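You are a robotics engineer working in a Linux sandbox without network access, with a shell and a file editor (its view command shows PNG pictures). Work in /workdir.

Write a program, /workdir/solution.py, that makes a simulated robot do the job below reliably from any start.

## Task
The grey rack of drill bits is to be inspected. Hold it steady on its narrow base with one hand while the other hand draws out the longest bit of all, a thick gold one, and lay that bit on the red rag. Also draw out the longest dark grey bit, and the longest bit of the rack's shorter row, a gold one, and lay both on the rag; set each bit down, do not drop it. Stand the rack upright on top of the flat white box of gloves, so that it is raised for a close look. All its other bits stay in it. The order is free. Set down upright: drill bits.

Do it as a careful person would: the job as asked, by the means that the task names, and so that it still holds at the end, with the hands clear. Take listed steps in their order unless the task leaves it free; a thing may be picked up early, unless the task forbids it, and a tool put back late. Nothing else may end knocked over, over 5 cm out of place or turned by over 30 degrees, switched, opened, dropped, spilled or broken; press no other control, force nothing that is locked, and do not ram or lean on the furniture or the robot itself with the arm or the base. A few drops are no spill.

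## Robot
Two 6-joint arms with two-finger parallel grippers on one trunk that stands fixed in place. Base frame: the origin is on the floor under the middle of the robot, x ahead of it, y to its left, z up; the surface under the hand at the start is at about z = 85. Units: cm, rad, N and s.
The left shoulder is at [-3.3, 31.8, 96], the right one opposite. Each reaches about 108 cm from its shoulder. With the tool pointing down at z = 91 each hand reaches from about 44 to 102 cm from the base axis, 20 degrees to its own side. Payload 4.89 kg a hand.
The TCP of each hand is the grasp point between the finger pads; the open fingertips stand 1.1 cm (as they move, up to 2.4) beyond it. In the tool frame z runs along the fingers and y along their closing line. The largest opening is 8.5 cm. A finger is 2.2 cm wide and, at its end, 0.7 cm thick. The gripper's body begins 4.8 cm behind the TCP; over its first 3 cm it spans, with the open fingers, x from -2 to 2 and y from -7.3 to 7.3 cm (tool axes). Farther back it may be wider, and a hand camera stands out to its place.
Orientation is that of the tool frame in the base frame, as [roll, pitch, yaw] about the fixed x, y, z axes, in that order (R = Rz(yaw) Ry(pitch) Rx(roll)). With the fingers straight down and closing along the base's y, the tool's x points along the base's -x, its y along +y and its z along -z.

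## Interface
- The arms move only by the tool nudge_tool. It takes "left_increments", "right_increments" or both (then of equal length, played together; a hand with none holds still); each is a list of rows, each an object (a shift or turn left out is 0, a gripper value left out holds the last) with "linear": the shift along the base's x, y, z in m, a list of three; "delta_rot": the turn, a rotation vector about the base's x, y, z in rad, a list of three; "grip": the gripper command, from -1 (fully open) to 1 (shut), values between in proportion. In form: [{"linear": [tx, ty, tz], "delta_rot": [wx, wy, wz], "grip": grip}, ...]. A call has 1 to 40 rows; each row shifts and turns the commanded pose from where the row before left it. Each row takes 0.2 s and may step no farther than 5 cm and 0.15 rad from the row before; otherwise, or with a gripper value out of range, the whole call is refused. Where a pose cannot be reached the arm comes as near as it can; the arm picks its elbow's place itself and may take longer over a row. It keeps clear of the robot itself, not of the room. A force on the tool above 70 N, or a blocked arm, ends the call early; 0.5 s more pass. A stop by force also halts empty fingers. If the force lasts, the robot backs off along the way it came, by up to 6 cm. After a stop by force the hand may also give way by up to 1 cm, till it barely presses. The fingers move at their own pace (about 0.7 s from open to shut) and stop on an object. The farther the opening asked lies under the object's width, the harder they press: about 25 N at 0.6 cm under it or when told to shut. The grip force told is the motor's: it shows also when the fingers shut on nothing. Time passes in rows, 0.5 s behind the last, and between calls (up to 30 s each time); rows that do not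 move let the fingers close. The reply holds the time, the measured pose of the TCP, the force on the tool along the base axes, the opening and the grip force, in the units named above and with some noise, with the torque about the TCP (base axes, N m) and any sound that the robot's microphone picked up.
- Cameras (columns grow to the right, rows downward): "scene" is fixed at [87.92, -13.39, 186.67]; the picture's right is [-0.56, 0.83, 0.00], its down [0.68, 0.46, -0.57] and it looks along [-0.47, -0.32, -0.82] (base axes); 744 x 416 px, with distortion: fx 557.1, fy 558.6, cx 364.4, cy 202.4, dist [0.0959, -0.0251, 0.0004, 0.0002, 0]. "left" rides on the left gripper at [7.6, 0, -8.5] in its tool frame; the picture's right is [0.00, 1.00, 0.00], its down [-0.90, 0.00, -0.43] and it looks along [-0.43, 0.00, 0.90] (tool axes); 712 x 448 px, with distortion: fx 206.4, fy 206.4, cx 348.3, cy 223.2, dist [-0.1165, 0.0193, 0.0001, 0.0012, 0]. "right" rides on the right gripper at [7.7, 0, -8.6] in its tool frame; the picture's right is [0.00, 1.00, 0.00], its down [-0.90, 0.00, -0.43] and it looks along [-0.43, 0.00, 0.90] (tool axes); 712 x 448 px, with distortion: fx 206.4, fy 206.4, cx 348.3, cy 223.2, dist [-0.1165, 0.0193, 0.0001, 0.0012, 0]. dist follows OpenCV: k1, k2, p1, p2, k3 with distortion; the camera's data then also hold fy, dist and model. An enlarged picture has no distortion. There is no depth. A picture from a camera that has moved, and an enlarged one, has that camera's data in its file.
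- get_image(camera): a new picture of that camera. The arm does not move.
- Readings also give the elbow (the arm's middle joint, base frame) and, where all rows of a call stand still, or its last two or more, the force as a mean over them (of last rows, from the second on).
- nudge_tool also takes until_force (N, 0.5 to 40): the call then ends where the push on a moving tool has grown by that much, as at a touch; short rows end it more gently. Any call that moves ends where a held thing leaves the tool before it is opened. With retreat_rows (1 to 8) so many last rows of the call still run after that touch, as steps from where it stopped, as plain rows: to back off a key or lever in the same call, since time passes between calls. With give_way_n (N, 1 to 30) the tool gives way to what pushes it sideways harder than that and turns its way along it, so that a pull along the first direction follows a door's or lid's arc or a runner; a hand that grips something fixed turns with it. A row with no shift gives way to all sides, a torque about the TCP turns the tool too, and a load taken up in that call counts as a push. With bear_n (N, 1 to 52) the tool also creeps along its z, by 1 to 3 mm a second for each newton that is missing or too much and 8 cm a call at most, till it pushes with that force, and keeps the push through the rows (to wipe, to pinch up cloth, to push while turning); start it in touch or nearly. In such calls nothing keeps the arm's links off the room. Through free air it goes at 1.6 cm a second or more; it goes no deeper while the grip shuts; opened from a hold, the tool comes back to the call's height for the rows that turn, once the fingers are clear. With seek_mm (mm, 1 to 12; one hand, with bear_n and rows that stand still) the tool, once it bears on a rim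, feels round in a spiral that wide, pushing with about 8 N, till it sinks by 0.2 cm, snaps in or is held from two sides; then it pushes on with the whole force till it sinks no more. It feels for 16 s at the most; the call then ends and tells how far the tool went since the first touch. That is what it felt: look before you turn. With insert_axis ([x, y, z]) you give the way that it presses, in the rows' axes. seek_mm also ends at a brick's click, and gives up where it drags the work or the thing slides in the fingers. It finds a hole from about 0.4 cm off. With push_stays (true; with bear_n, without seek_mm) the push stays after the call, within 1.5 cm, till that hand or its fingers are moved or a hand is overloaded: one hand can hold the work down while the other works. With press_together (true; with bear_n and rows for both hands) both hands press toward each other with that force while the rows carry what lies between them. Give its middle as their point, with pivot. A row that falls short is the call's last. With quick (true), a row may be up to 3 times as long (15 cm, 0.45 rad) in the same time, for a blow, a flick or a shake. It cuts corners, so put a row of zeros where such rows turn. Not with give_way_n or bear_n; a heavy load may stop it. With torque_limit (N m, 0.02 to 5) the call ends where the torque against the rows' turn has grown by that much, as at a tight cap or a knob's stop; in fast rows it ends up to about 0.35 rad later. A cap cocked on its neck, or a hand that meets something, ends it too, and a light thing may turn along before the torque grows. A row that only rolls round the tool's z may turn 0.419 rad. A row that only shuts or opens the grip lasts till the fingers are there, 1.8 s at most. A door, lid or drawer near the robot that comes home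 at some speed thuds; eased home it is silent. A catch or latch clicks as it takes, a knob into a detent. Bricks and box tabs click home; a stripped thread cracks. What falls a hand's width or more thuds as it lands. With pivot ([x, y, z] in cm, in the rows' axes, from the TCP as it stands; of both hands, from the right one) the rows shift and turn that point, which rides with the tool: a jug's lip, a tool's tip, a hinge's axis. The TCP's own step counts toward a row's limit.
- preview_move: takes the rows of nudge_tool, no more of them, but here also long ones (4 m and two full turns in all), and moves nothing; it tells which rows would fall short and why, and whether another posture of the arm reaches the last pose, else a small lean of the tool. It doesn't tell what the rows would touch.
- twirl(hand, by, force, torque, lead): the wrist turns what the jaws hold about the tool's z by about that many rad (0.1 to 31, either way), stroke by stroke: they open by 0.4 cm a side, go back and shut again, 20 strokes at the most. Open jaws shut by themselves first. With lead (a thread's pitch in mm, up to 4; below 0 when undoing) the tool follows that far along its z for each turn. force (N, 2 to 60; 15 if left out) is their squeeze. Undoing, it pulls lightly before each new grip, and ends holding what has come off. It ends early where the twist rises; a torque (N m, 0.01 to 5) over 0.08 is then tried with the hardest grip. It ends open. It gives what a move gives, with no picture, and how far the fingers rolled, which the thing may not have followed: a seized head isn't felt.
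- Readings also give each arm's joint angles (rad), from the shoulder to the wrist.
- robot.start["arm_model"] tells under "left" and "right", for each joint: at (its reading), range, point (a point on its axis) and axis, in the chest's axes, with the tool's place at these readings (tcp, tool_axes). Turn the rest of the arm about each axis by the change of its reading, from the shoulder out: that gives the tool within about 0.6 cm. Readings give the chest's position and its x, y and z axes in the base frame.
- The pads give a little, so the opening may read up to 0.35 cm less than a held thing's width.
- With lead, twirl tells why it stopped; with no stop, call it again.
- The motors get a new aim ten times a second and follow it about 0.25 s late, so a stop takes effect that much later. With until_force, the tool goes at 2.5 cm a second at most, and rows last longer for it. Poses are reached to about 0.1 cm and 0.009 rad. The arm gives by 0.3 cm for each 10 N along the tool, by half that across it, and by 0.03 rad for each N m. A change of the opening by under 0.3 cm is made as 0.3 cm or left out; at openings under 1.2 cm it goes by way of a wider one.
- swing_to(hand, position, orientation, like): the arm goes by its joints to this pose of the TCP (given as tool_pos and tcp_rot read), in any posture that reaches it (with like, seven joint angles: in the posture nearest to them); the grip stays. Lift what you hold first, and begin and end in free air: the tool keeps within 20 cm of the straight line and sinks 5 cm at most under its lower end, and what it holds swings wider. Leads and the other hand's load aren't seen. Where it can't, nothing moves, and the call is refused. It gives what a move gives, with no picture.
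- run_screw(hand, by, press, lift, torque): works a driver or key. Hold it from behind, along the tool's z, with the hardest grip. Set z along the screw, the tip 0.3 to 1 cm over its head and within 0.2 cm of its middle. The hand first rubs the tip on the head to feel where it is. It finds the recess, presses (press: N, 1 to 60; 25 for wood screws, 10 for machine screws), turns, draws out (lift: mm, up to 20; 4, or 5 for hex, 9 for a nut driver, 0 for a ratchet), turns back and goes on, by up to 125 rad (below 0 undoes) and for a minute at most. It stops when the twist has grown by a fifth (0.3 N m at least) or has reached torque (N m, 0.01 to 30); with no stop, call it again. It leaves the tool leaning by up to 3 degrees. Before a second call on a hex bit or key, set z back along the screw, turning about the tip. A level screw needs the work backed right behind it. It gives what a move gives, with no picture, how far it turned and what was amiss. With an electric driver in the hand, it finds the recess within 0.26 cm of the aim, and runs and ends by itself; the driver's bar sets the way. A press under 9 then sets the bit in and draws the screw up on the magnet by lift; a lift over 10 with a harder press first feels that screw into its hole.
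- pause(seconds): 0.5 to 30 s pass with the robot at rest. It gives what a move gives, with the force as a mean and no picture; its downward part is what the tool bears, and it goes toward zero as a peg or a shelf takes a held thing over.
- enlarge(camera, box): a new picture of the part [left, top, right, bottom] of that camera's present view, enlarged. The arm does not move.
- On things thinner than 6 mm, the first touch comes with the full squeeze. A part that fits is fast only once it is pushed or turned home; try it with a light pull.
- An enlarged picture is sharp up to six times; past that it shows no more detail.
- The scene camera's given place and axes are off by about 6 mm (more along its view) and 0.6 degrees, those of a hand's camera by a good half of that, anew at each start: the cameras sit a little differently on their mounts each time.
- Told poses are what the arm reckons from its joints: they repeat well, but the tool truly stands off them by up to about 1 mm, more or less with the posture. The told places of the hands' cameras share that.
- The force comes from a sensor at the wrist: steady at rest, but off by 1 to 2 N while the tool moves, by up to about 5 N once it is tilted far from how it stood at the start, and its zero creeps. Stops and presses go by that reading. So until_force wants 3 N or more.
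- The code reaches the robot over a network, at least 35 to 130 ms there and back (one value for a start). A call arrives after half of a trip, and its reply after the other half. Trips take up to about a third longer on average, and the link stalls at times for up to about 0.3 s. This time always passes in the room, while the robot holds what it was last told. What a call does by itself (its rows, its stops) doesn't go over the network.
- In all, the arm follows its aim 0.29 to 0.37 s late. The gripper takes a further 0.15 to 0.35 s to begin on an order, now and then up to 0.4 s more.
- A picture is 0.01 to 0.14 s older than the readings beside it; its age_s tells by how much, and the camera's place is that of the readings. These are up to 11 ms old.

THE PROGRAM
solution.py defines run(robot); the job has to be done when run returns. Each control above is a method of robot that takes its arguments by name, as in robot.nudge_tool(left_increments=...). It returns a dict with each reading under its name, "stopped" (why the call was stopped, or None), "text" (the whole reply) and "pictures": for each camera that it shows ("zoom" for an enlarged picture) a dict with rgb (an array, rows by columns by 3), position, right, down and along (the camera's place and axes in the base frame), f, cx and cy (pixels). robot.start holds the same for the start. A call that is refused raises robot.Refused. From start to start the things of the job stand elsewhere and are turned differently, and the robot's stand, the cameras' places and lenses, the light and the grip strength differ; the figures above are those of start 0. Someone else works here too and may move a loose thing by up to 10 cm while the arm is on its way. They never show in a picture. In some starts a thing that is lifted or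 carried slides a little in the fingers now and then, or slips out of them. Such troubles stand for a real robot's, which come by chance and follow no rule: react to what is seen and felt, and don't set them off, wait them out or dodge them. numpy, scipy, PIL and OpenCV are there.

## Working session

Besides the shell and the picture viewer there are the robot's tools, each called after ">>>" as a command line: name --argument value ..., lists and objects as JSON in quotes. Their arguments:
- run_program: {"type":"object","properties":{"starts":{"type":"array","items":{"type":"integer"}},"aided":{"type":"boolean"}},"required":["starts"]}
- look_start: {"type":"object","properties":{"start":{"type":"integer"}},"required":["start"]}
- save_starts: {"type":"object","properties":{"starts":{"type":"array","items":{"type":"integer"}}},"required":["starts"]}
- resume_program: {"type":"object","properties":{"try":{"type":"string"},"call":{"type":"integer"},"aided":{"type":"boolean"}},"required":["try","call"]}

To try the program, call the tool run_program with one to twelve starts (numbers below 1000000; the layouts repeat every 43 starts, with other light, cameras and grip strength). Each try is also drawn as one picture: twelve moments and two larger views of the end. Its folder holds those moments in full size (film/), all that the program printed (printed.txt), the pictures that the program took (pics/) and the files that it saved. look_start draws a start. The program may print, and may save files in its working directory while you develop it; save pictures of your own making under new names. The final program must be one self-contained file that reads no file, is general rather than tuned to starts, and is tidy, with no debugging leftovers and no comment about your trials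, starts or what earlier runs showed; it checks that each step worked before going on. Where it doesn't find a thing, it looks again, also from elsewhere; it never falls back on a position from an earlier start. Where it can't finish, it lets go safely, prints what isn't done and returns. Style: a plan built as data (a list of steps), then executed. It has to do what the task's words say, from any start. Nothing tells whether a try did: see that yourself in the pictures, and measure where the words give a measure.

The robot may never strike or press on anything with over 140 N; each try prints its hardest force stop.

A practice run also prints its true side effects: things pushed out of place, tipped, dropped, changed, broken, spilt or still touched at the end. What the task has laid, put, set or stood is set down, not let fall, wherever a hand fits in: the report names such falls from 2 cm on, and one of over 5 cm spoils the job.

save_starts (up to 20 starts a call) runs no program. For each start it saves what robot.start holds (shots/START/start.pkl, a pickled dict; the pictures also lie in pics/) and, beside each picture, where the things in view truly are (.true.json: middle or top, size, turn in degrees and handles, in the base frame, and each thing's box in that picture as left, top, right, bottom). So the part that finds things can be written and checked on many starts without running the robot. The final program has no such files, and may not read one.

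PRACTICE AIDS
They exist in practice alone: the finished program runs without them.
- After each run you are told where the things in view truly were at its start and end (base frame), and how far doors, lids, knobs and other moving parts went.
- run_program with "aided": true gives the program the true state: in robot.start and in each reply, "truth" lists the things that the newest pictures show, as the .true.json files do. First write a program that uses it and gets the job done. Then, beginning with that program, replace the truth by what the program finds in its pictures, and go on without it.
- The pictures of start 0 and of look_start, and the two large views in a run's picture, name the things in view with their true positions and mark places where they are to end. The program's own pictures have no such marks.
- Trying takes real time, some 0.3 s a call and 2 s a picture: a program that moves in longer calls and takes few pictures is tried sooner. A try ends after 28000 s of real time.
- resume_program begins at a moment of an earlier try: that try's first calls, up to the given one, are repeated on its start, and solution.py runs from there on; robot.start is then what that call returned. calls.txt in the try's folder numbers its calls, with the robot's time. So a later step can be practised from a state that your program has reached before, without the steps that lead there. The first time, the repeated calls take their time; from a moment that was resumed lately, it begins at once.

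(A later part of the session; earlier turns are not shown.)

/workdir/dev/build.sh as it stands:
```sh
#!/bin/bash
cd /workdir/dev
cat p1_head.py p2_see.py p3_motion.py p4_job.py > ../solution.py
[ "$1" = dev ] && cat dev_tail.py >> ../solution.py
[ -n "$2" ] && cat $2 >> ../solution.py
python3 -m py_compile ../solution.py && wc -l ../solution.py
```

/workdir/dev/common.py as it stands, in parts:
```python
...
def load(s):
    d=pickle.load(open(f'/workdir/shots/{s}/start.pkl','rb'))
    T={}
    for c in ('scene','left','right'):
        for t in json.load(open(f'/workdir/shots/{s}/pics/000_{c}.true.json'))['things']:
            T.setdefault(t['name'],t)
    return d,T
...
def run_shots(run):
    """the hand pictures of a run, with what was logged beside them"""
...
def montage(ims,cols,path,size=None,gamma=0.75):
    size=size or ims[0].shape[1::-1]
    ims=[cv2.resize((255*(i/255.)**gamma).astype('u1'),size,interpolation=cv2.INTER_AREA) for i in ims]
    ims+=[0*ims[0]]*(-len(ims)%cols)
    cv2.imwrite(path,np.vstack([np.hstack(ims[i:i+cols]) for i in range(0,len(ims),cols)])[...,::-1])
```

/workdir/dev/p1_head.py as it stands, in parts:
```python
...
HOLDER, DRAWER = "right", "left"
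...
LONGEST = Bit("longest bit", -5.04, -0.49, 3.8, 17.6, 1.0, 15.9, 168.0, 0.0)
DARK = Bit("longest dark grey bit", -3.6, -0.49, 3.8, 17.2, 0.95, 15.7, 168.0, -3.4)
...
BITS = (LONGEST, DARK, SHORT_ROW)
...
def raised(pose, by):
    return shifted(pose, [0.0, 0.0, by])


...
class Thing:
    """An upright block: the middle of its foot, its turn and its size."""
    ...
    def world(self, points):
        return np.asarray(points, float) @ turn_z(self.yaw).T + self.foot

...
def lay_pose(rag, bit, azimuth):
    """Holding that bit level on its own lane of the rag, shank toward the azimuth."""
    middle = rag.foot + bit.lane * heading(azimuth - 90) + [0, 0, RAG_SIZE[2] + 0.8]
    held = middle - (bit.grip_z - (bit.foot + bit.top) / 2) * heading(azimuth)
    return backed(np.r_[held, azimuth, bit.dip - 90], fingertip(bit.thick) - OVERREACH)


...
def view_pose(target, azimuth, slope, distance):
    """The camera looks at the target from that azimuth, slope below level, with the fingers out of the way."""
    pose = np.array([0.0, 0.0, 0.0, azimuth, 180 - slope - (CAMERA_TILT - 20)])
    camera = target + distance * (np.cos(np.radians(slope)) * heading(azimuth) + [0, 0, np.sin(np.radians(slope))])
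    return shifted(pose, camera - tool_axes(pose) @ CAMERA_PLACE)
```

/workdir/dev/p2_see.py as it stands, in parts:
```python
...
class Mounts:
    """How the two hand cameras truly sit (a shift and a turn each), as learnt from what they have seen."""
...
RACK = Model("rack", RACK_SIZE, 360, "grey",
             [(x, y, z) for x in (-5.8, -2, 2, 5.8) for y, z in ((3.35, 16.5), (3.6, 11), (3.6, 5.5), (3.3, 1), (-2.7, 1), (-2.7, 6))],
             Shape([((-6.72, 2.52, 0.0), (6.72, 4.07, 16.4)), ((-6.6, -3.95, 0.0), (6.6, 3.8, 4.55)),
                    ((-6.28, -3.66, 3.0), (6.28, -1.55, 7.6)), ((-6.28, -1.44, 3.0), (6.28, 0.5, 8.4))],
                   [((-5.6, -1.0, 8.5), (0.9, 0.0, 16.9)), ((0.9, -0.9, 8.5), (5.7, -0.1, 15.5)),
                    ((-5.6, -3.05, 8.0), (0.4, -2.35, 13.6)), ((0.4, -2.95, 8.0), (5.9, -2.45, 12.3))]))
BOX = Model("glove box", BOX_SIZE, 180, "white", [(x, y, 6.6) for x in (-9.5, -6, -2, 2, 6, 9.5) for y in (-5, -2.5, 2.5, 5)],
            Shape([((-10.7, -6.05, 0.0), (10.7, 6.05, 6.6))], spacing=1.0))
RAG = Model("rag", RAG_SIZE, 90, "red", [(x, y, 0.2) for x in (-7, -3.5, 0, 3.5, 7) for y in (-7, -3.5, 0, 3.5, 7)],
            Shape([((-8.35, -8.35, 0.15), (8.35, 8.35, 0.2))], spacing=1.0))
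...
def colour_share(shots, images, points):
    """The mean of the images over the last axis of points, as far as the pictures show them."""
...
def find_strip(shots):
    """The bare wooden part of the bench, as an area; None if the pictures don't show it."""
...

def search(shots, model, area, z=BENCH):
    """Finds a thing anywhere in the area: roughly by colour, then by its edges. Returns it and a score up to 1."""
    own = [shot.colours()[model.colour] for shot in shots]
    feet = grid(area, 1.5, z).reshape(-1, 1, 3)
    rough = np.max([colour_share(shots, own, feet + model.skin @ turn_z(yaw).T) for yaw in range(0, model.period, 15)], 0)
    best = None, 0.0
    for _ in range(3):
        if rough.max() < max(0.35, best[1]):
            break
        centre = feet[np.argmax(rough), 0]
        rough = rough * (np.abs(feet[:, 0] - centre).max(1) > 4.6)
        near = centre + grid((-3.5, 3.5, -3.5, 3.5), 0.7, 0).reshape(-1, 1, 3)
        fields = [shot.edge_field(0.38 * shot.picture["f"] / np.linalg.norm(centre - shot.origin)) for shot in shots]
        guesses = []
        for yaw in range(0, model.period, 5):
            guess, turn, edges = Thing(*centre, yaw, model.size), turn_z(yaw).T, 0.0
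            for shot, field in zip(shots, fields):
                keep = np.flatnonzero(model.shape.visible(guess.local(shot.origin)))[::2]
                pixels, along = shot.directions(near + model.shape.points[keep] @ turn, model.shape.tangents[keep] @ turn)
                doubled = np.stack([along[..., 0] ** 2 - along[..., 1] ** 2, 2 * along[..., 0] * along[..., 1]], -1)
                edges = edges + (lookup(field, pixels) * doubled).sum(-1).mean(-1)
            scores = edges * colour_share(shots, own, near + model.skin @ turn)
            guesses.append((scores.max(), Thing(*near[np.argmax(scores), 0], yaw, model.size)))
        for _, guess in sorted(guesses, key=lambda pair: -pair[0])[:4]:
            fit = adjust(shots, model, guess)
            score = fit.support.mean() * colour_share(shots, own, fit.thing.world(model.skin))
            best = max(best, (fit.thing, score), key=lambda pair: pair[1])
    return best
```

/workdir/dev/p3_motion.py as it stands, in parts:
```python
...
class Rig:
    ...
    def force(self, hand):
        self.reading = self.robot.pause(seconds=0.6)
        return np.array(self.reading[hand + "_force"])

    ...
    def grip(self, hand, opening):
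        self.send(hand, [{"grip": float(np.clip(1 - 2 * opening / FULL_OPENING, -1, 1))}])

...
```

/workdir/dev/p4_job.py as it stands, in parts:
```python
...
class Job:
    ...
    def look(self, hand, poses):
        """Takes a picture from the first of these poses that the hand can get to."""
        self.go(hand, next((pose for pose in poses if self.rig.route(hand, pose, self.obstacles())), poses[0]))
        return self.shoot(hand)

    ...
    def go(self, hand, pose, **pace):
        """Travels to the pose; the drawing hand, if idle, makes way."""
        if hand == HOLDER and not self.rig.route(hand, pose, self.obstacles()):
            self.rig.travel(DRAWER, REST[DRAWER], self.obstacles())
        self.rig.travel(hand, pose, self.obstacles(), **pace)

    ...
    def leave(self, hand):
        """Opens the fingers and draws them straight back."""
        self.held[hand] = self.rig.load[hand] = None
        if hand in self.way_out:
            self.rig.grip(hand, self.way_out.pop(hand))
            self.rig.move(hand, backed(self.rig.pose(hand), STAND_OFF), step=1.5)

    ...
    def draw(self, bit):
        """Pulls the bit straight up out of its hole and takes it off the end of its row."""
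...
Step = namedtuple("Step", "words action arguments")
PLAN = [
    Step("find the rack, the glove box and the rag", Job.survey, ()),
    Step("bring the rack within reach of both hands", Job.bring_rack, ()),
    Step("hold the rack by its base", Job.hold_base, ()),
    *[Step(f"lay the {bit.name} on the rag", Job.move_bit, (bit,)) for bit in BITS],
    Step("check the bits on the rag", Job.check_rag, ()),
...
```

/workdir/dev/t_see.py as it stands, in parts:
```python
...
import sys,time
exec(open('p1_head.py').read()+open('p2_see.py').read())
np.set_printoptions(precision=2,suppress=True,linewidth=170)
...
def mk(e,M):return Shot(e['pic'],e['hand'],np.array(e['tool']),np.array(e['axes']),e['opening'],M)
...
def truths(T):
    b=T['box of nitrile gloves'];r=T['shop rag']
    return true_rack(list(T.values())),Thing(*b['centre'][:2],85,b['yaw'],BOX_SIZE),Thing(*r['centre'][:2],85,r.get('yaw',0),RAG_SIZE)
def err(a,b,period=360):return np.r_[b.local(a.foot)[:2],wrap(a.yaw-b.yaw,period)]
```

View /workdir/dev/out/z.png

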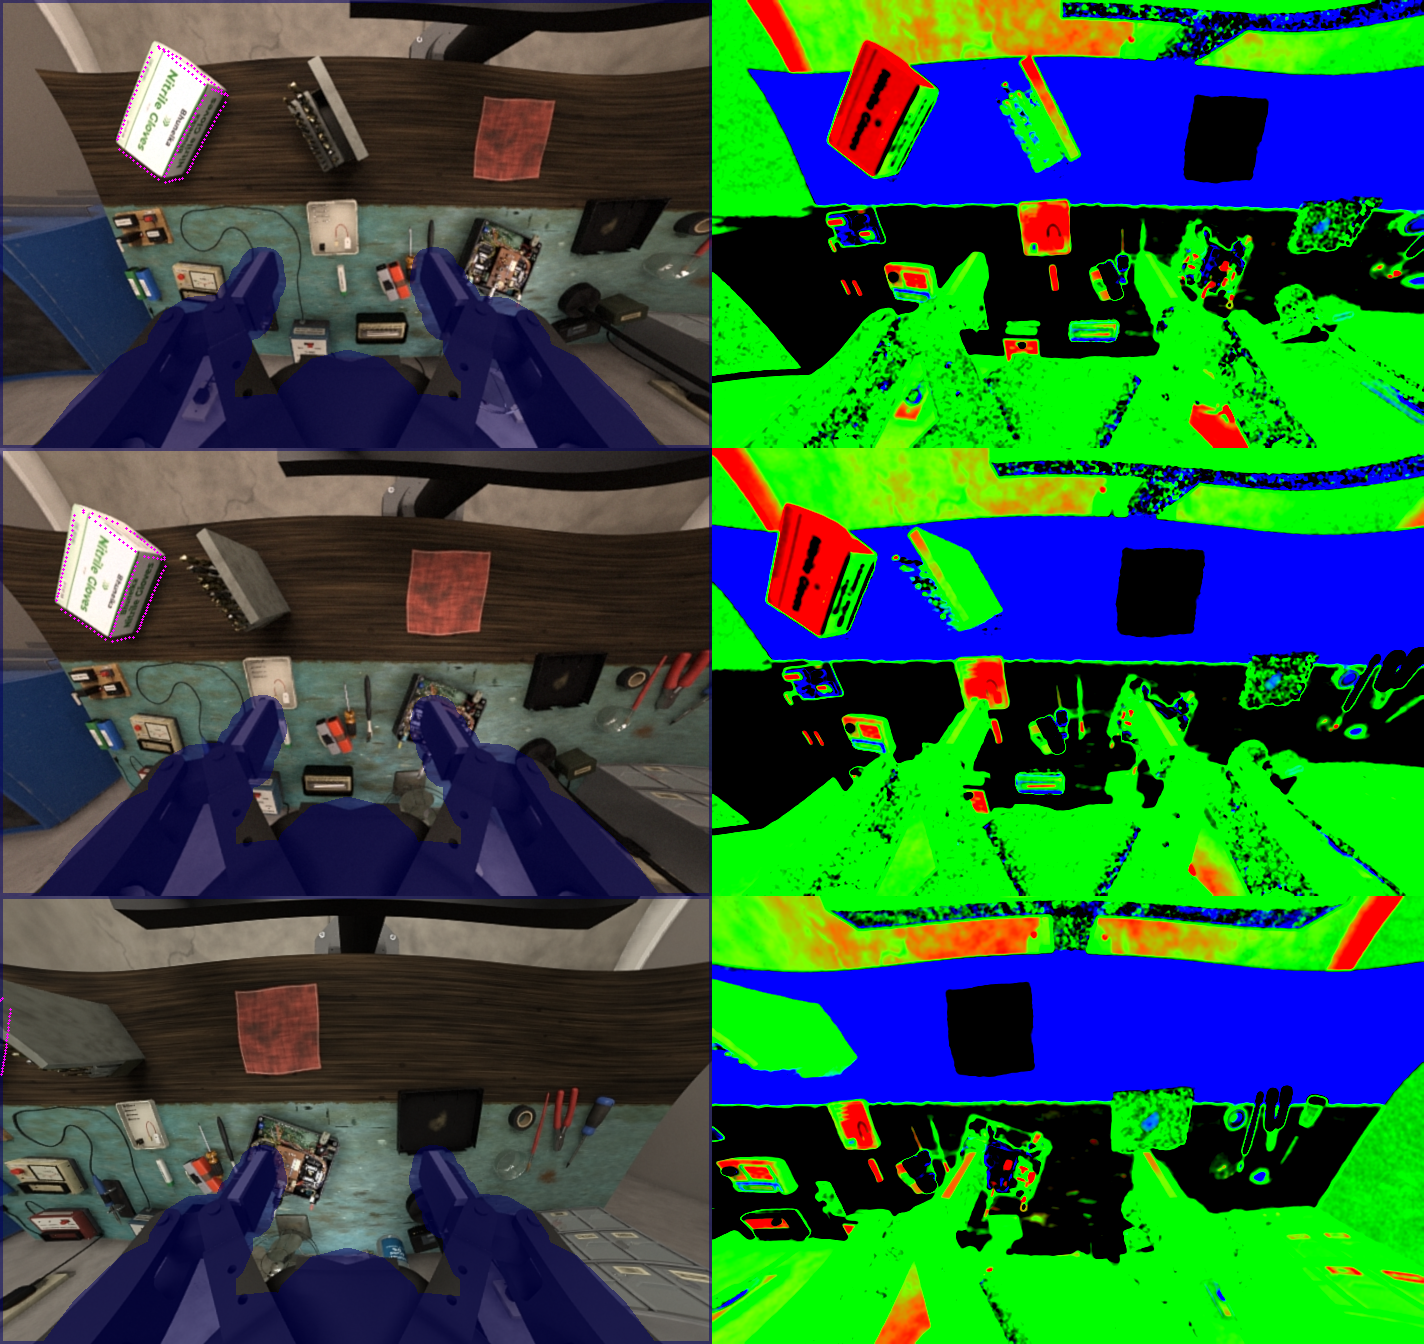

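```bash
cd /workdir/dev && python3 - <<'E'
s=open('p2_see.py').read()
a=s.index('def search(')
old=s[a:]
new=old.replace('''Returns it and a score up to 1."""''','''Returns it and its best picture's score."""''')
new=new.replace('''    best = None, 0.0
    for _ in range(3):
        if rough.max() < max(0.35, best[1]):''','''    best, scores = None, np.zeros(1)
    for _ in range(3):
        if rough.max() < max(0.35, scores.mean()):''')
new=new.replace('''            scores = edges * colour_share(shots, own, near + model.skin @ turn)
            guesses.append((scores.max(), Thing(*near[np.argmax(scores), 0], yaw, model.size)))
''','''            likeness = edges * colour_share(shots, own, near + model.skin @ turn)
            guesses.append((likeness.max(), Thing(*near[np.argmax(likeness), 0], yaw, model.size)))
''')
new=new.replace('''            score = fit.support.mean() * colour_share(shots, own, fit.thing.world(model.skin))
            best = max(best, (fit.thing, score), key=lambda pair: pair[1])
    return best
''','''            shares = [colour_share([shot], [image], fit.thing.world(model.skin)) for shot, image in zip(shots, own)]
            if (fit.support * shares).sum() > scores.sum():
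                best, scores = fit.thing, fit.support * shares
    return best, scores.max()
''')
open('p2_see.py','w').write(s[:a]+new)
E
cat > t_survey.py <<'E'
from t_see import *
import glob,re
runs=[os.path.basename(p) for p in sorted(glob.glob('/workdir/runs/01[1234]_*'))]
part=int(sys.argv[1])
for r in runs[part::2]:
    S=run_shots(r); M=Mounts(); sh=[mk(e,M) for e in S[:2]]
    d,T=load(int(r.split('start')[1])%43); tr=truths(T); strip=find_strip(sh); o=[]
    for m,t in zip((RACK,BOX,RAG),tr):
        th,sc=search(sh,m,strip+np.array([2,-2,2,-2])); o.append(f'{err(th,t,m.period).round(1)} {sc:.2f}')
    print(r,*o,flush=True)
E
(python3 t_survey.py 0 > out/a.txt 2>&1 & python3 t_survey.py 1 > out/b.txt 2>&1; wait); cat out/a.txt out/b.txt
./r <<'E'
from t_see import *
S=[e for e in run_shots('014_start339') if e['tag'] in('lay','check_rag')]
S2=[e for e in run_shots('012_start14') if e['tag'] in('lay','check_rag')]
montage([e['pic']['rgb'] for e in (S[1],S[3],S[5],S[6],S2[-2],S2[-1])],2,'out/z.png')
E
```

```text
011_start10 [-0.2 -0.  -0.1] 0.99 [-0.2  0.3 -0.3] 0.65 [ 0.2 -0.3  1. ] 0.79
011_start3 [ 0.3 -0.1  0.3] 0.80 [-0.4  0.2  0.8] 1.00 [-0.2 -0.4  1. ] 0.74
011_start6 [ 0.2 -0.2 -0.1] 0.73 [-0.1 -0.7  0.4] 0.94 [-0.2 -0.3  1.2] 0.82
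011_start8 [ 0.2 -0.2  0.3] 0.76 [-0.2 -0.6 -0.3] 1.00 [ 0.3 -0.3  1.3] 0.81
012_start11 [-0.  -0.2  0.1] 0.93 [-0.   0.1  0.5] 0.81 [ 0.1 -0.2  1.6] 0.85
012_start13 [ 0.1 -0.5  0.2] 0.69 [-0.2  0.3  0.1] 0.84 [ 0.6 -0.3  1.2] 0.73
012_start15 [ 0.1  0.1 -0.4] 0.67 [0.1 0.  0.2] 0.87 [ 0.1 -0.1  0.5] 0.75
012_start17 [ 0.   0.2 -0.3] 0.74 [-0.3 -0.7 -0. ] 0.88 [-0.4 -0.   1.3] 0.74
012_start19 [-0.3 -0.3 -0.2] 0.69 [ 0.2  0.9 -0.2] 0.96 [-0.1 -0.5  0.2] 0.76
013_start21 [ 0.2 -0.1 -0. ] 0.83 [ 0.4 -0.  -0. ] 0.84 [ 0.  -0.2  1.2] 0.82
013_start23 [ 0.6 -0.3  0.3] 0.97 [ 1.  -0.7 -0.3] 0.93 [-0.5 -0.7  0.9] 0.71
013_start25 [ 0.2 -0.4  0.2] 0.73 [-0.8 -0.3  0.6] 1.00 [-0.5 -0.2  1.5] 0.76
013_start27 [ 0.1 -0.3 -0.1] 0.85 [ 0.3 -0.6 -0.2] 0.93 [-0.1 -0.4  1.2] 0.77
013_start29 [-0.3  0.2  1.4] 0.71 [ 0.3 -0.8  0. ] 0.96 [ 0.  -0.6  1.2] 0.76
013_start31 [-0.1 -0.1 -0.5] 0.71 [-0.1  0.  -0.1] 0.94 [ 0.  -0.2  1.2] 0.84
014_start119 [-0.1 -0.3  0. ] 0.94 [-0.4  0.2 -0.1] 0.85 [-0.2  0.1  1.9] 0.83
014_start207 [-0.3  0.   0.6] 0.90 [0.5 0.  0.7] 0.70 [ 0.2 -0.3  0.7] 0.87
014_start295 [-0.5  0.3 -0.2] 0.79 [-0.5 -1.2  0.1] 0.73 [-0.4 -0.2  0.5] 0.74
014_start339 [ 0.1 -0.3  0.1] 0.77 [ 0.3  0.3 -0.8] 0.87 [ 0.2 -0.5 -0.1] 0.74
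014_start427 [-0.3  0.  -0.3] 0.77 [ 0.4 -0.4  0.1] 1.00 [-0.3 -0.4  1.2] 0.82
011_start2 [ 0.1 -0.5  0.1] 0.68 [0.2 0.2 0.1] 0.80 [-0.3 -0.5  1.2] 0.89
011_start4 [ 0.2 -0.4 -0. ] 0.75 [-0.1  0.6  0.2] 0.87 [ 0.2 -0.7  1.1] 0.80
011_start7 [ 0.3 -0.   0.1] 0.78 [ 0.5 -1.3  0.3] 0.85 [-0.4 -0.2  1.7] 0.73
011_start9 [-0.2  0.  -0.2] 0.83 [ 0.3 -1.2 -0.7] 0.72 [-0.1 -0.3  1.1] 0.86
012_start12 [ 0.1 -0.4 -0.2] 0.76 [-0.1 -0.8  0.3] 0.98 [-0.5 -0.3  1.8] 0.83
012_start14 [ 0.   0.3 -0.5] 0.70 [-0.3  0.4  0.4] 0.95 [-0.4 -0.4  0.7] 0.74
012_start16 [ 0.4  0.  -0.3] 0.88 [ 0.6 -0.3  0.7] 1.00 [-0.3 -0.5  1.1] 0.78
012_start18 [-0.2  0.   0.2] 0.67 [-0.1 -0.3  0.4] 0.91 [0.  0.4 1.4] 0.89
012_start20 [0.2 0.  0. ] 0.66 [-0.2 -0.1  0.3] 0.91 [-0.   0.1  1.3] 0.87
013_start22 [-0.1 -0.1  0.2] 0.74 [ 0.2 -0.6 -0.9] 0.89 [ 0.1 -0.2  1. ] 0.82
013_start24 [-0.2  0.  -0. ] 0.67 [ 0.6  0.1 -0.5] 0.89 [-0.1 -0.3  1.2] 0.82
013_start26 [-0.1 -0.2  0. ] 0.86 [-0.2  0.1 -0.4] 0.82 [-0.  -0.2  1.2] 0.77
013_start28 [ 0.3 -0.  -0.6] 0.73 [0.1 0.6 0.3] 0.98 [ 0.1 -0.3  1.1] 0.77
013_start30 [ 0.2 -0.3 -0.1] 0.71 [ 1.  -0.8 -0.4] 0.86 [ 0.3 -0.1  1.9] 0.85
013_start32 [0.1 0.6 0.8] 0.86 [0.6 0.4 0.5] 0.67 [-0.1 -0.3  1. ] 0.83
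014_start163 [-0.2 -0.2 -0.2] 0.96 [ 0.1 -0.2  0.3] 0.95 [-0.  -0.1  1.1] 0.77
014_start251 [-0.1 -0.   0.9] 0.69 [0.5 0.1 0.5] 1.00 [-0.2 -0.3  1.5] 0.68
014_start32 [0.  0.6 0.6] 0.84 [0.6 0.4 0.5] 0.68 [-0.1 -0.4  1. ] 0.84
014_start383 [0.2 0.  0.2] 0.66 [0.2 0.5 0.6] 0.90 [ 0.1 -0.1  0.9] 0.77
014_start471 [-0.3  0.1 -0.3] 0.95 [ 0.  -0.3  0.7] 0.97 [-0.2 -0.1  1. ] 0.80
```

View /workdir/dev/out/z.png

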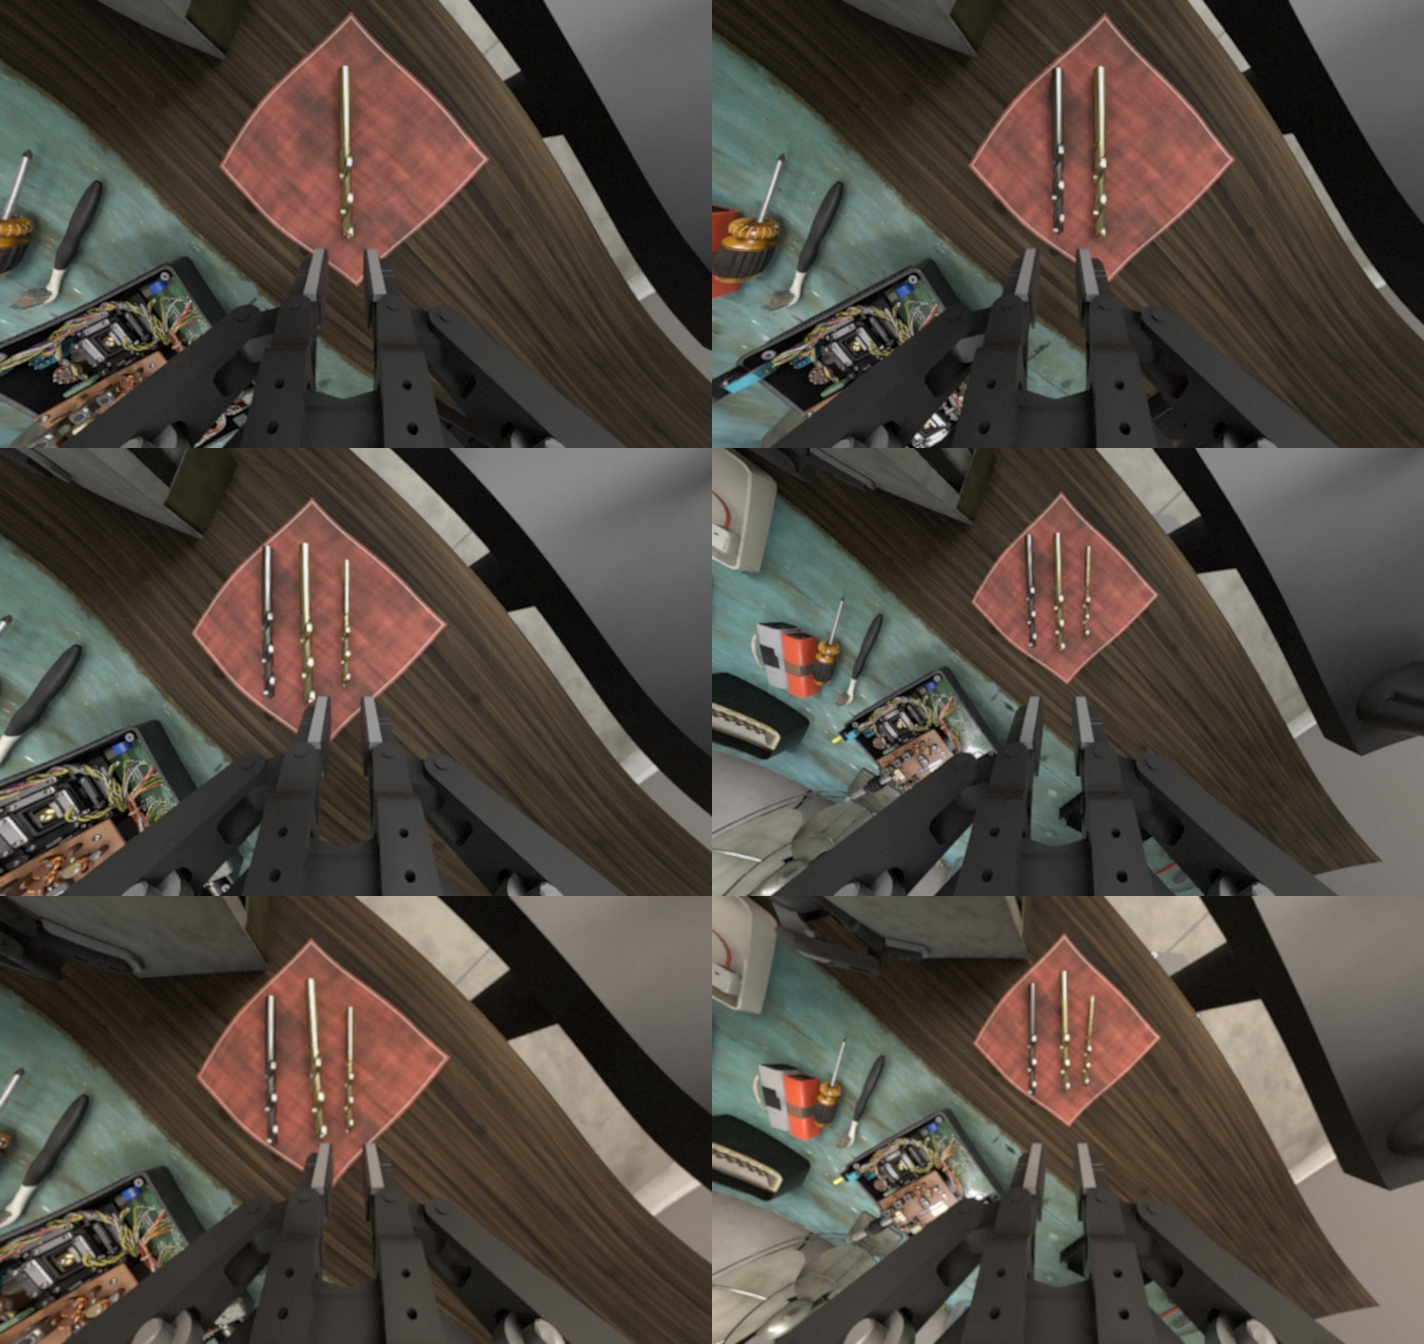

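```bash
cd /workdir/dev && cat > x_drop.py <<'E'


def _drop(job, bit):
    job.draw(bit)
    rng = np.random.default_rng(int(abs(job.rack.x) * 1000) + int(bit.thick * 100))
    if bit is not DARK:
        spot = replace(job.rag, x=job.rag.x + rng.uniform(-4, 4), y=job.rag.y + (18 if bit is LONGEST else rng.uniform(5, 9)))
        job.go(DRAWER, raised(lay_pose(spot, bit._replace(lane=0), rng.uniform(200, 290)), 1.0))
    job.rig.grip(DRAWER, 3.0); job.rig.force(DRAWER)
    job.leave(DRAWER)
def _views(job):
    for dy, az, d in ((0, 225, 28), (12, 225, 28), (-6, 225, 30), (5, 180, 36), (10, 180, 45), (12, 270, 28)):
        try: job.look(DRAWER, [view_pose(job.rag.foot + [0, dy, 0], az, 90, d)])
        except Trouble as e: print(e)
PLAN[3:8] = [Step("drop", _drop, (b,)) for b in BITS] + [Step("views", _views, ())]
E
./build.sh dev x_drop.py
```

```text
1108 ../solution.py
```

>>> run_program --starts '[23,14,125,66]' --aided true

```text
start 23: the program ran to its end; ended at 183 s after 89 calls; force stops 0; side effects: none; picture: runs/015_start23/film.png
truly, at the start (base frame, cm): drill index middle [49.3, -55.8, 93.2], turned -80.0 degrees; 10 mm drill bit middle [47.9, -50.9, 95.7], turned 4.0 degrees; shop rag middle [48.3, -24.2, 85.1], its own corners [[39.4, -16.0, 85.1], [40.0, -32.7, 85.2], [56.7, -32.2, 85.1], [56.1, -15.5, 85.2]], 100% lying open; 9.5 mm drill bit middle [48.2, -52.3, 95.5], turned 41.0 degrees; 6.8 mm drill bit middle [45.7, -51.1, 93.6], turned -80.0 degrees; box of nitrile gloves middle [41.3, -93.5, 88.3], turned -81.0 degrees; 9 mm drill bit middle [48.4, -53.7, 95.3], turned 78.0 degrees; 8.7 mm drill bit middle [48.7, -55.0, 95.1], turned 115.0 degrees; 6.4 mm drill bit middle [46.1, -53.3, 93.5], turned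 -6.0 degrees; 8.5 mm drill bit middle [48.9, -56.3, 95.1], turned 152.0 degrees; 6 mm drill bit middle [46.3, -54.3, 93.3], turned 31.0 degrees; 8 mm drill bit middle [49.1, -57.6, 94.8], turned -171.0 degrees; 5.8 mm drill bit middle [46.5, -55.4, 93.2], turned 68.0 degrees; 5.5 mm drill bit middle [46.7, -56.4, 93.1], turned 105.0 degrees; 7.5 mm drill bit middle [49.3, -58.8, 94.6], turned -134.0 degrees; 5.2 mm drill bit middle [46.8, -57.3, 92.9], turned 142.0 degrees
truly, at the end (base frame, cm): drill index middle [49.2, -55.7, 93.2], turned -79.0 degrees; 10 mm drill bit middle [45.8, -6.2, 85.5], turned -31.0 degrees; shop rag middle [45.7, -22.2, 85.1], its own corners [[38.9, -12.1, 85.1], [35.7, -28.5, 85.2], [52.1, -31.9, 85.1], [55.3, -15.5, 85.2]], 100% lying open; 9.5 mm drill bit middle [46.9, -47.9, 91.1], turned 33.0 degrees; 6.8 mm drill bit middle [46.6, -15.5, 85.4], turned -26.0 degrees; box of nitrile gloves middle [41.3, -93.5, 88.3], turned -81.0 degrees; 9 mm drill bit middle [48.3, -53.7, 95.3], turned 79.0 degrees; 8.7 mm drill bit middle [48.5, -55.0, 95.1], turned 116.0 degrees; 8.5 mm drill bit middle [48.8, -56.3, 95.1], turned 153.0 degrees; 8 mm drill bit middle [49.0, -57.5, 94.8], turned -170.0 degrees; 7.5 mm drill bit middle [49.3, -58.7, 94.6], turned -133.0 degrees; 7.2 mm drill bit middle [49.5, -59.9, 94.5], turned -96.0 degrees; 7 mm drill bit middle [49.7, -61.1, 94.4], turned -59.0 degrees; 6.4 mm drill bit middle [46.0, -53.3, 93.5], turned -5.0 degrees; 6 mm drill bit middle [46.2, -54.4, 93.3], turned 32.0 degrees; 5.8 mm drill bit middle [46.4, -55.4, 93.2], turned 69.0 degrees
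Trouble with 'drop': the left hand met something on its way in
Trouble with 'drop': the rack is not where it was
Done.

start 14: the program ran to its end; ended at 224 s after 103 calls; force stops 0; side effects: none; picture: runs/015_start14/film.png
truly, at the start (base frame, cm): drill index middle [45.7, -39.9, 93.2], turned 103.0 degrees; 10 mm drill bit middle [47.3, -44.8, 95.7], turned -173.0 degrees; shop rag middle [48.3, -19.2, 85.1], its own corners [[39.4, -11.0, 85.1], [40.0, -27.7, 85.2], [56.7, -27.2, 85.1], [56.1, -10.5, 85.2]], 100% lying open; 9.5 mm drill bit middle [47.0, -43.4, 95.5], turned -136.0 degrees; 6.8 mm drill bit middle [49.5, -44.4, 93.6], turned 103.0 degrees; box of nitrile gloves middle [49.2, -63.9, 88.3], turned 90.0 degrees; 9 mm drill bit middle [46.7, -42.0, 95.3], turned -99.0 degrees; 8.7 mm drill bit middle [46.4, -40.7, 95.1], turned -62.0 degrees; 8.5 mm drill bit middle [46.1, -39.4, 95.1], turned -25.0 degrees; 8 mm drill bit middle [45.8, -38.2, 94.8], turned 12.0 degrees; 6.4 mm drill bit middle [49.0, -42.3, 93.5], turned 177.0 degrees; 6 mm drill bit middle [48.8, -41.2, 93.3], turned -146.0 degrees; 7.5 mm drill bit middle [45.5, -37.0, 94.6], turned 49.0 degrees; 5.8 mm drill bit middle [48.5, -40.2, 93.2], turned -109.0 degrees; 7.2 mm drill bit middle [45.3, -35.8, 94.5], turned 86.0 degrees; 5.5 mm drill bit middle [48.3, -39.2, 93.1], turned -72.0 degrees
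truly, at the end (base frame, cm): drill index middle [46.0, -36.7, 93.2], turned -49.0 degrees; 10 mm drill bit middle [48.8, -1.4, 85.5], turned 173.0 degrees; shop rag middle [48.3, -19.2, 85.1], its own corners [[39.4, -11.0, 85.1], [40.0, -27.7, 85.2], [56.7, -27.2, 85.1], [56.1, -10.5, 85.2]], 100% lying open; 9.5 mm drill bit middle [40.5, -31.2, 91.4], turned 63.0 degrees; 6.8 mm drill bit middle [51.3, -12.1, 85.4], turned 17.0 degrees; box of nitrile gloves middle [49.2, -63.9, 88.3], turned 90.0 degrees; 7 mm drill bit middle [49.1, -41.0, 94.4], turned -29.0 degrees; 7.2 mm drill bit middle [48.4, -40.1, 94.5], turned -66.0 degrees; 7.5 mm drill bit middle [47.6, -39.2, 94.6], turned -104.0 degrees; 8 mm drill bit middle [46.8, -38.3, 94.8], turned -140.0 degrees; 8.5 mm drill bit middle [46.0, -37.3, 95.1], turned -177.0 degrees; 4 mm drill bit middle [47.7, -42.7, 92.4], turned -3.0 degrees; 4.2 mm drill bit middle [47.1, -42.1, 92.5], turned -40.0 degrees; 4.8 mm drill bit middle [46.0, -40.7, 92.8], turned -114.0 degrees; 8.7 mm drill bit middle [45.1, -36.3, 95.1], turned 146.0 degrees; 5 mm drill bit middle [45.3, -40.0, 92.8], turned -151.0 degrees
Trouble with 'drop': the left hand met something on its way in
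Done.

start 125: the program ran to its end; ended at 198 s after 90 calls; force stops 0; side effects: none; picture: runs/015_start125/film.png
truly, at the start (base frame, cm): drill index middle [48.2, -33.9, 93.2], turned 100.0 degrees; 10 mm drill bit middle [49.6, -38.8, 95.7], turned -176.0 degrees; shop rag middle [48.3, -14.2, 85.1], its own corners [[39.4, -6.0, 85.1], [40.0, -22.7, 85.2], [56.7, -22.2, 85.1], [56.1, -5.5, 85.2]], 100% lying open; 9.5 mm drill bit middle [49.3, -37.4, 95.5], turned -139.0 degrees; 6.8 mm drill bit middle [51.8, -38.6, 93.6], turned 100.0 degrees; box of nitrile gloves middle [42.7, -80.6, 88.3], turned 152.0 degrees; 9 mm drill bit middle [49.1, -36.0, 95.3], turned -102.0 degrees; 8.7 mm drill bit middle [48.9, -34.7, 95.1], turned -65.0 degrees; 8.5 mm drill bit middle [48.6, -33.4, 95.1], turned -28.0 degrees; 8 mm drill bit middle [48.4, -32.1, 94.8], turned 9.0 degrees; 7.5 mm drill bit middle [48.2, -30.9, 94.6], turned 46.0 degrees; 6.4 mm drill bit middle [51.4, -36.4, 93.5], turned 174.0 degrees; 6 mm drill bit middle [51.2, -35.3, 93.3], turned -149.0 degrees; 7.2 mm drill bit middle [47.9, -29.8, 94.5], turned 83.0 degrees; 5.8 mm drill bit middle [51.0, -34.3, 93.2], turned -112.0 degrees; 5.5 mm drill bit middle [50.8, -33.3, 93.1], turned -75.0 degrees
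truly, at the end (base frame, cm): drill index middle [48.6, -35.5, 93.2], turned -70.0 degrees; 10 mm drill bit middle [50.6, 3.6, 85.5], turned 156.0 degrees; shop rag middle [46.8, -12.8, 85.1], its own corners [[38.4, -4.1, 85.1], [38.1, -20.8, 85.2], [54.8, -21.2, 85.1], [55.1, -4.5, 85.2]], 100% lying open; 9.5 mm drill bit middle [44.4, -21.3, 85.5], turned 23.0 degrees; 6.8 mm drill bit middle [48.8, -6.0, 85.4], turned -30.0 degrees; box of nitrile gloves middle [42.7, -80.6, 88.3], turned 152.0 degrees; 7 mm drill bit middle [50.1, -40.6, 94.4], turned -50.0 degrees; 7.2 mm drill bit middle [49.7, -39.5, 94.5], turned -86.0 degrees; 7.5 mm drill bit middle [49.2, -38.4, 94.6], turned -124.0 degrees; 8 mm drill bit middle [48.8, -37.3, 94.8], turned -161.0 degrees; 8.5 mm drill bit middle [48.4, -36.1, 95.1], turned 162.0 degrees; 8.7 mm drill bit middle [47.9, -34.8, 95.1], turned 125.0 degrees; 5.2 mm drill bit middle [46.5, -37.5, 92.9], turned 152.0 degrees; 9 mm drill bit middle [47.4, -33.6, 95.3], turned 88.0 degrees; 5.5 mm drill bit middle [46.2, -36.5, 93.1], turned 115.0 degrees; 5.8 mm drill bit middle [45.8, -35.6, 93.2], turned 78.0 degrees
Done.

start 66: the program ran to its end; ended at 151 s after 71 calls; force stops 0; side effects: none; picture: runs/015_start66/film.png
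truly, at the start (base frame, cm): drill index middle [49.3, -55.8, 93.2], turned -80.0 degrees; 10 mm drill bit middle [47.9, -50.9, 95.7], turned 4.0 degrees; shop rag middle [48.3, -24.2, 85.1], its own corners [[39.4, -16.0, 85.1], [40.0, -32.7, 85.2], [56.7, -32.2, 85.1], [56.1, -15.5, 85.2]], 100% lying open; 9.5 mm drill bit middle [48.2, -52.3, 95.5], turned 41.0 degrees; 6.8 mm drill bit middle [45.7, -51.1, 93.6], turned -80.0 degrees; box of nitrile gloves middle [41.3, -93.5, 88.3], turned -81.0 degrees; 8.5 mm drill bit middle [48.9, -56.3, 95.1], turned 152.0 degrees; 8.7 mm drill bit middle [48.6, -55.0, 95.1], turned 115.0 degrees; 8 mm drill bit middle [49.1, -57.6, 94.8], turned -171.0 degrees; 9 mm drill bit middle [48.4, -53.7, 95.3], turned 78.0 degrees; 7.5 mm drill bit middle [49.3, -58.8, 94.6], turned -134.0 degrees; 7.2 mm drill bit middle [49.5, -60.0, 94.5], turned -97.0 degrees; 7 mm drill bit middle [49.7, -61.1, 94.4], turned -60.0 degrees; 5.8 mm drill bit middle [46.5, -55.4, 93.2], turned 68.0 degrees; 5.5 mm drill bit middle [46.6, -56.4, 93.1], turned 105.0 degrees; 5.2 mm drill bit middle [46.8, -57.3, 92.9], turned 142.0 degrees
truly, at the end (base frame, cm): drill index middle [49.2, -55.8, 93.2], turned -80.0 degrees; 10 mm drill bit middle [47.6, -6.1, 85.5], turned -163.0 degrees; shop rag middle [48.3, -24.2, 85.1], its own corners [[39.4, -16.0, 85.1], [40.0, -32.7, 85.2], [56.7, -32.2, 85.1], [56.1, -15.5, 85.2]], 100% lying open; 9.5 mm drill bit middle [47.7, -42.2, 85.4], turned 12.0 degrees; 6.8 mm drill bit middle [51.8, -18.3, 85.4], turned -165.0 degrees; box of nitrile gloves middle [41.3, -93.5, 88.3], turned -81.0 degrees; 9 mm drill bit middle [48.3, -53.7, 95.3], turned 78.0 degrees; 8.7 mm drill bit middle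 [48.5, -55.0, 95.1], turned 115.0 degrees; 8.5 mm drill bit middle [48.8, -56.3, 95.1], turned 152.0 degrees; 8 mm drill bit middle [49.0, -57.5, 94.8], turned -171.0 degrees; 7.5 mm drill bit middle [49.2, -58.8, 94.6], turned -134.0 degrees; 7.2 mm drill bit middle [49.4, -59.9, 94.5], turned -97.0 degrees; 7 mm drill bit middle [49.6, -61.1, 94.4], turned -60.0 degrees; 6.4 mm drill bit middle [46.0, -53.3, 93.5], turned -6.0 degrees; 6 mm drill bit middle [46.2, -54.3, 93.3], turned 31.0 degrees; 5.8 mm drill bit middle [46.4, -55.4, 93.2], turned 68.0 degrees
no clear way for the left hand
Done.
```

```bash
cd /workdir && tail -42 runs/015_start125/log.txt | cut -c1-190; echo; grep -n -E "true shop|!!" runs/015_start23/log.txt | cut -c1-200; cd dev; ./r <<'E'
from t_see import *
ims=[]
for r in ('015_start125','015_start66','015_start14','015_start23'):
    S=[e for e in run_shots(r) if e['tag']=='']
    print(r,len(S))
    ims+=[S[1]['pic']['rgb'],S[2 if r!='015_start66' else 3]['pic']['rgb']]
montage(ims,2,'out/z.png')
E
```

```text
126.8   l pinch/draw 1 [ 45.99 -30.59 101.07 116.64 168.21] F [-1.7, -1.3, 1.2] T [0.07, 0.06, 0.31] 0.87 
129.9   l draw 12 [ 46.   -30.6  106.82 116.15 167.69] F [-0.6, -1.2, 0.1] T [0.03, 0.05, 0.16] 0.87 
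132.1   l draw 7 [ 43.14 -24.87 108.23 116.87 168.04] F [-0.9, -2.3, 0.7] T [0.14, 0.06, 0.27] 0.87 
134.0   l draw 6 [ 43.13 -24.87 101.79 116.87 168.04] F [-0.9, -1.8, 1.0] T [0.15, 0.1, 0.26] 0.87 
135.5   l  1 [ 43.12 -24.87 101.79 116.98 168.04] F [-1.1, -1.9, 1.7] T [0.16, 0.08, 0.29] 2.97 
136.7   force left [-1.  -2.   1.4] [0.12, 0.07, 0.28] 2.97
138.0   l leave 1 [ 43.12 -24.87 101.8  116.98 168.04] F [-0.6, -1.8, 1.9] T [0.19, 0.12, 0.22] 1.95 
140.3   l leave 8 [ 40.26 -19.17 103.1  116.83 167.98] F [-0.5, -1.7, 1.3] T [0.11, 0.08, 0.2] 1.95 
141.9   l draw 1 [ 40.26 -19.17 103.11 116.83 167.98] F [-0.3, -1.8, 1.5] T [0.13, 0.09, 0.17] 1.68 
143.7   l draw 5 [ 40.71 -24.41 100.19 116.42 160.3 ] F [-1.1, -1.4, 1.6] T [0.15, 0.06, 0.25] 1.68 
143.7 pic 9 left draw
143.7   CONF draw [-0.14 -0.09 -0.01] sup [0.75 0.74 0.73 0.57] mount [ 0.17 -0.09  0.33  0.19 -0.12 -0.5 ]
146.9   l draw 6 [ 41.95 -27.03  99.25 116.49 159.73] F [-1.2, -1.2, 1.0] T [0.07, 0.02, 0.23] 1.68 
149.8   l reach/draw 11 [ 43.36 -29.9   98.   116.45 159.9 ] F [-0.4, -1.2, 1.2] T [0.09, 0.07, 0.14] 1.68 
151.2   l pinch/draw 1 [ 43.36 -29.9   98.   116.45 159.9 ] F [-0.8, -1.4, 1.5] T [0.15, 0.07, 0.19] 0.69 
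154.3   l draw 12 [ 43.4  -29.86 103.8  116.43 160.13] F [-0.9, -0.9, 0.6] T [0.05, 0.02, 0.15] 0.69 
156.4   l draw 7 [ 40.73 -24.49 106.06 116.43 160.13] F [-0.9, -1.7, 1.1] T [0.15, 0.04, 0.22] 0.69 
158.3   l draw 6 [ 40.71 -24.45  99.62 116.44 160.19] F [-0.9, -1.6, 2.1] T [0.27, 0.11, 0.23] 0.69 
164.1   l  25 [ 51.08  -2.22  88.58 238.85  69.83] F [-0.6, -0.1, 0.4] T [0.03, -0.12, 0.04] 0.69 
165.6   l  1 [ 51.08  -2.22  88.58 238.85  69.83] F [-1.0, -0.1, 0.8] T [0.03, -0.16, 0.06] 3.0 
166.8   force left [-0.8 -0.1  0.8] [0.03, -0.14, 0.05] 3.0
168.3   l leave 1 [ 51.08  -2.22  88.58 238.85  69.83] F [-1.0, -0.2, 0.9] T [0.04, -0.16, 0.06] 1.68 
170.6   l leave 8 [ 52.23  -0.34  94.72 238.85  69.83] F [-0.6, 1.0, 0.2] T [-0.14, -0.08, 0.05] 1.68 
172.8   l  7 [ 53.14  -9.59 103.73 225.01  84.5 ] F [-0.1, 1.0, -0.7] T [-0.16, 0.0, 0.01] 1.68 
172.8 pic 10 left 
172.8     true 9.5 mm drill bit [45.3, -28.2, 91.2] 42.0 tilt 27 [85.0, 97.4]
172.8     true 6.8 mm drill bit [48.8, -6.0, 85.4] -30.0 tilt 90 [85.0, 85.9]
174.8   l  6 [ 53.33   2.43 103.66 225.01  84.5 ] F [-0.2, -0.2, -0.1] T [0.03, -0.04, 0.02] 1.68 
174.8 pic 11 left 
177.2   l  8 [ 53.21 -15.7  105.77 225.03  84.21] F [0.0, 0.8, -0.3] T [-0.11, 0.01, 0.01] 1.68 
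177.2 pic 12 left 
177.2     true 9.5 mm drill bit [44.4, -21.3, 85.5] 23.0 tilt 91 [84.8, 86.3]
180.1   l  10 [ 55.27  -9.35 111.72 179.93  84.38] F [-1.1, 0.1, -0.2] T [-0.01, -0.16, 0.0] 1.68 
180.1 pic 13 left 
182.1   l  6 [ 55.16  -4.41 120.73 180.04  84.5 ] F [-0.5, 0.2, -1.0] T [-0.02, -0.06, 0.0] 1.68 
182.1 pic 14 left 
186.1   l  16 [ 48.42   4.43 103.7  270.03  84.33] F [0.2, -0.2, 0.3] T [0.04, 0.02, 0.01] 1.68 
186.1 pic 15 left 
190.1   l clear_hands 16 [ 42.05  34.94 122.08 179.79  89.89] F [-0.1, -0.4, 0.2] T [0.06, -0.04, -0.01] 1.68 
191.2   r leave/clear_hands 1 [ 50.47 -40.23  88.16 109.99  32.82] F [0.9, 0.5, 4.5] T [-0.6, -0.26, 0.17] 8.52 
193.6   r leave/clear_hands 8 [ 52.32 -45.36  91.63 109.99  32.82] F [0.9, 0.9, 4.1] T [-0.6, -0.25, 0.18] 8.52 
197.5   r clear_hands 16 [ 45.02 -54.96 124.   179.68  90.17] F [0.0, 0.2, 0.3] T [-0.02, 0.0, -0.02] 8.52 

5:3.9     true shop rag [48.3, -24.2, 85.1] 0 tilt 0 0
43:68.9     true shop rag [45.7, -22.2, 85.1] 0 tilt 0 0
71:112.4 !! confirm_rack the rack is not where it was
015_start125 6
015_start66 5
015_start14 6
015_start23 6
```

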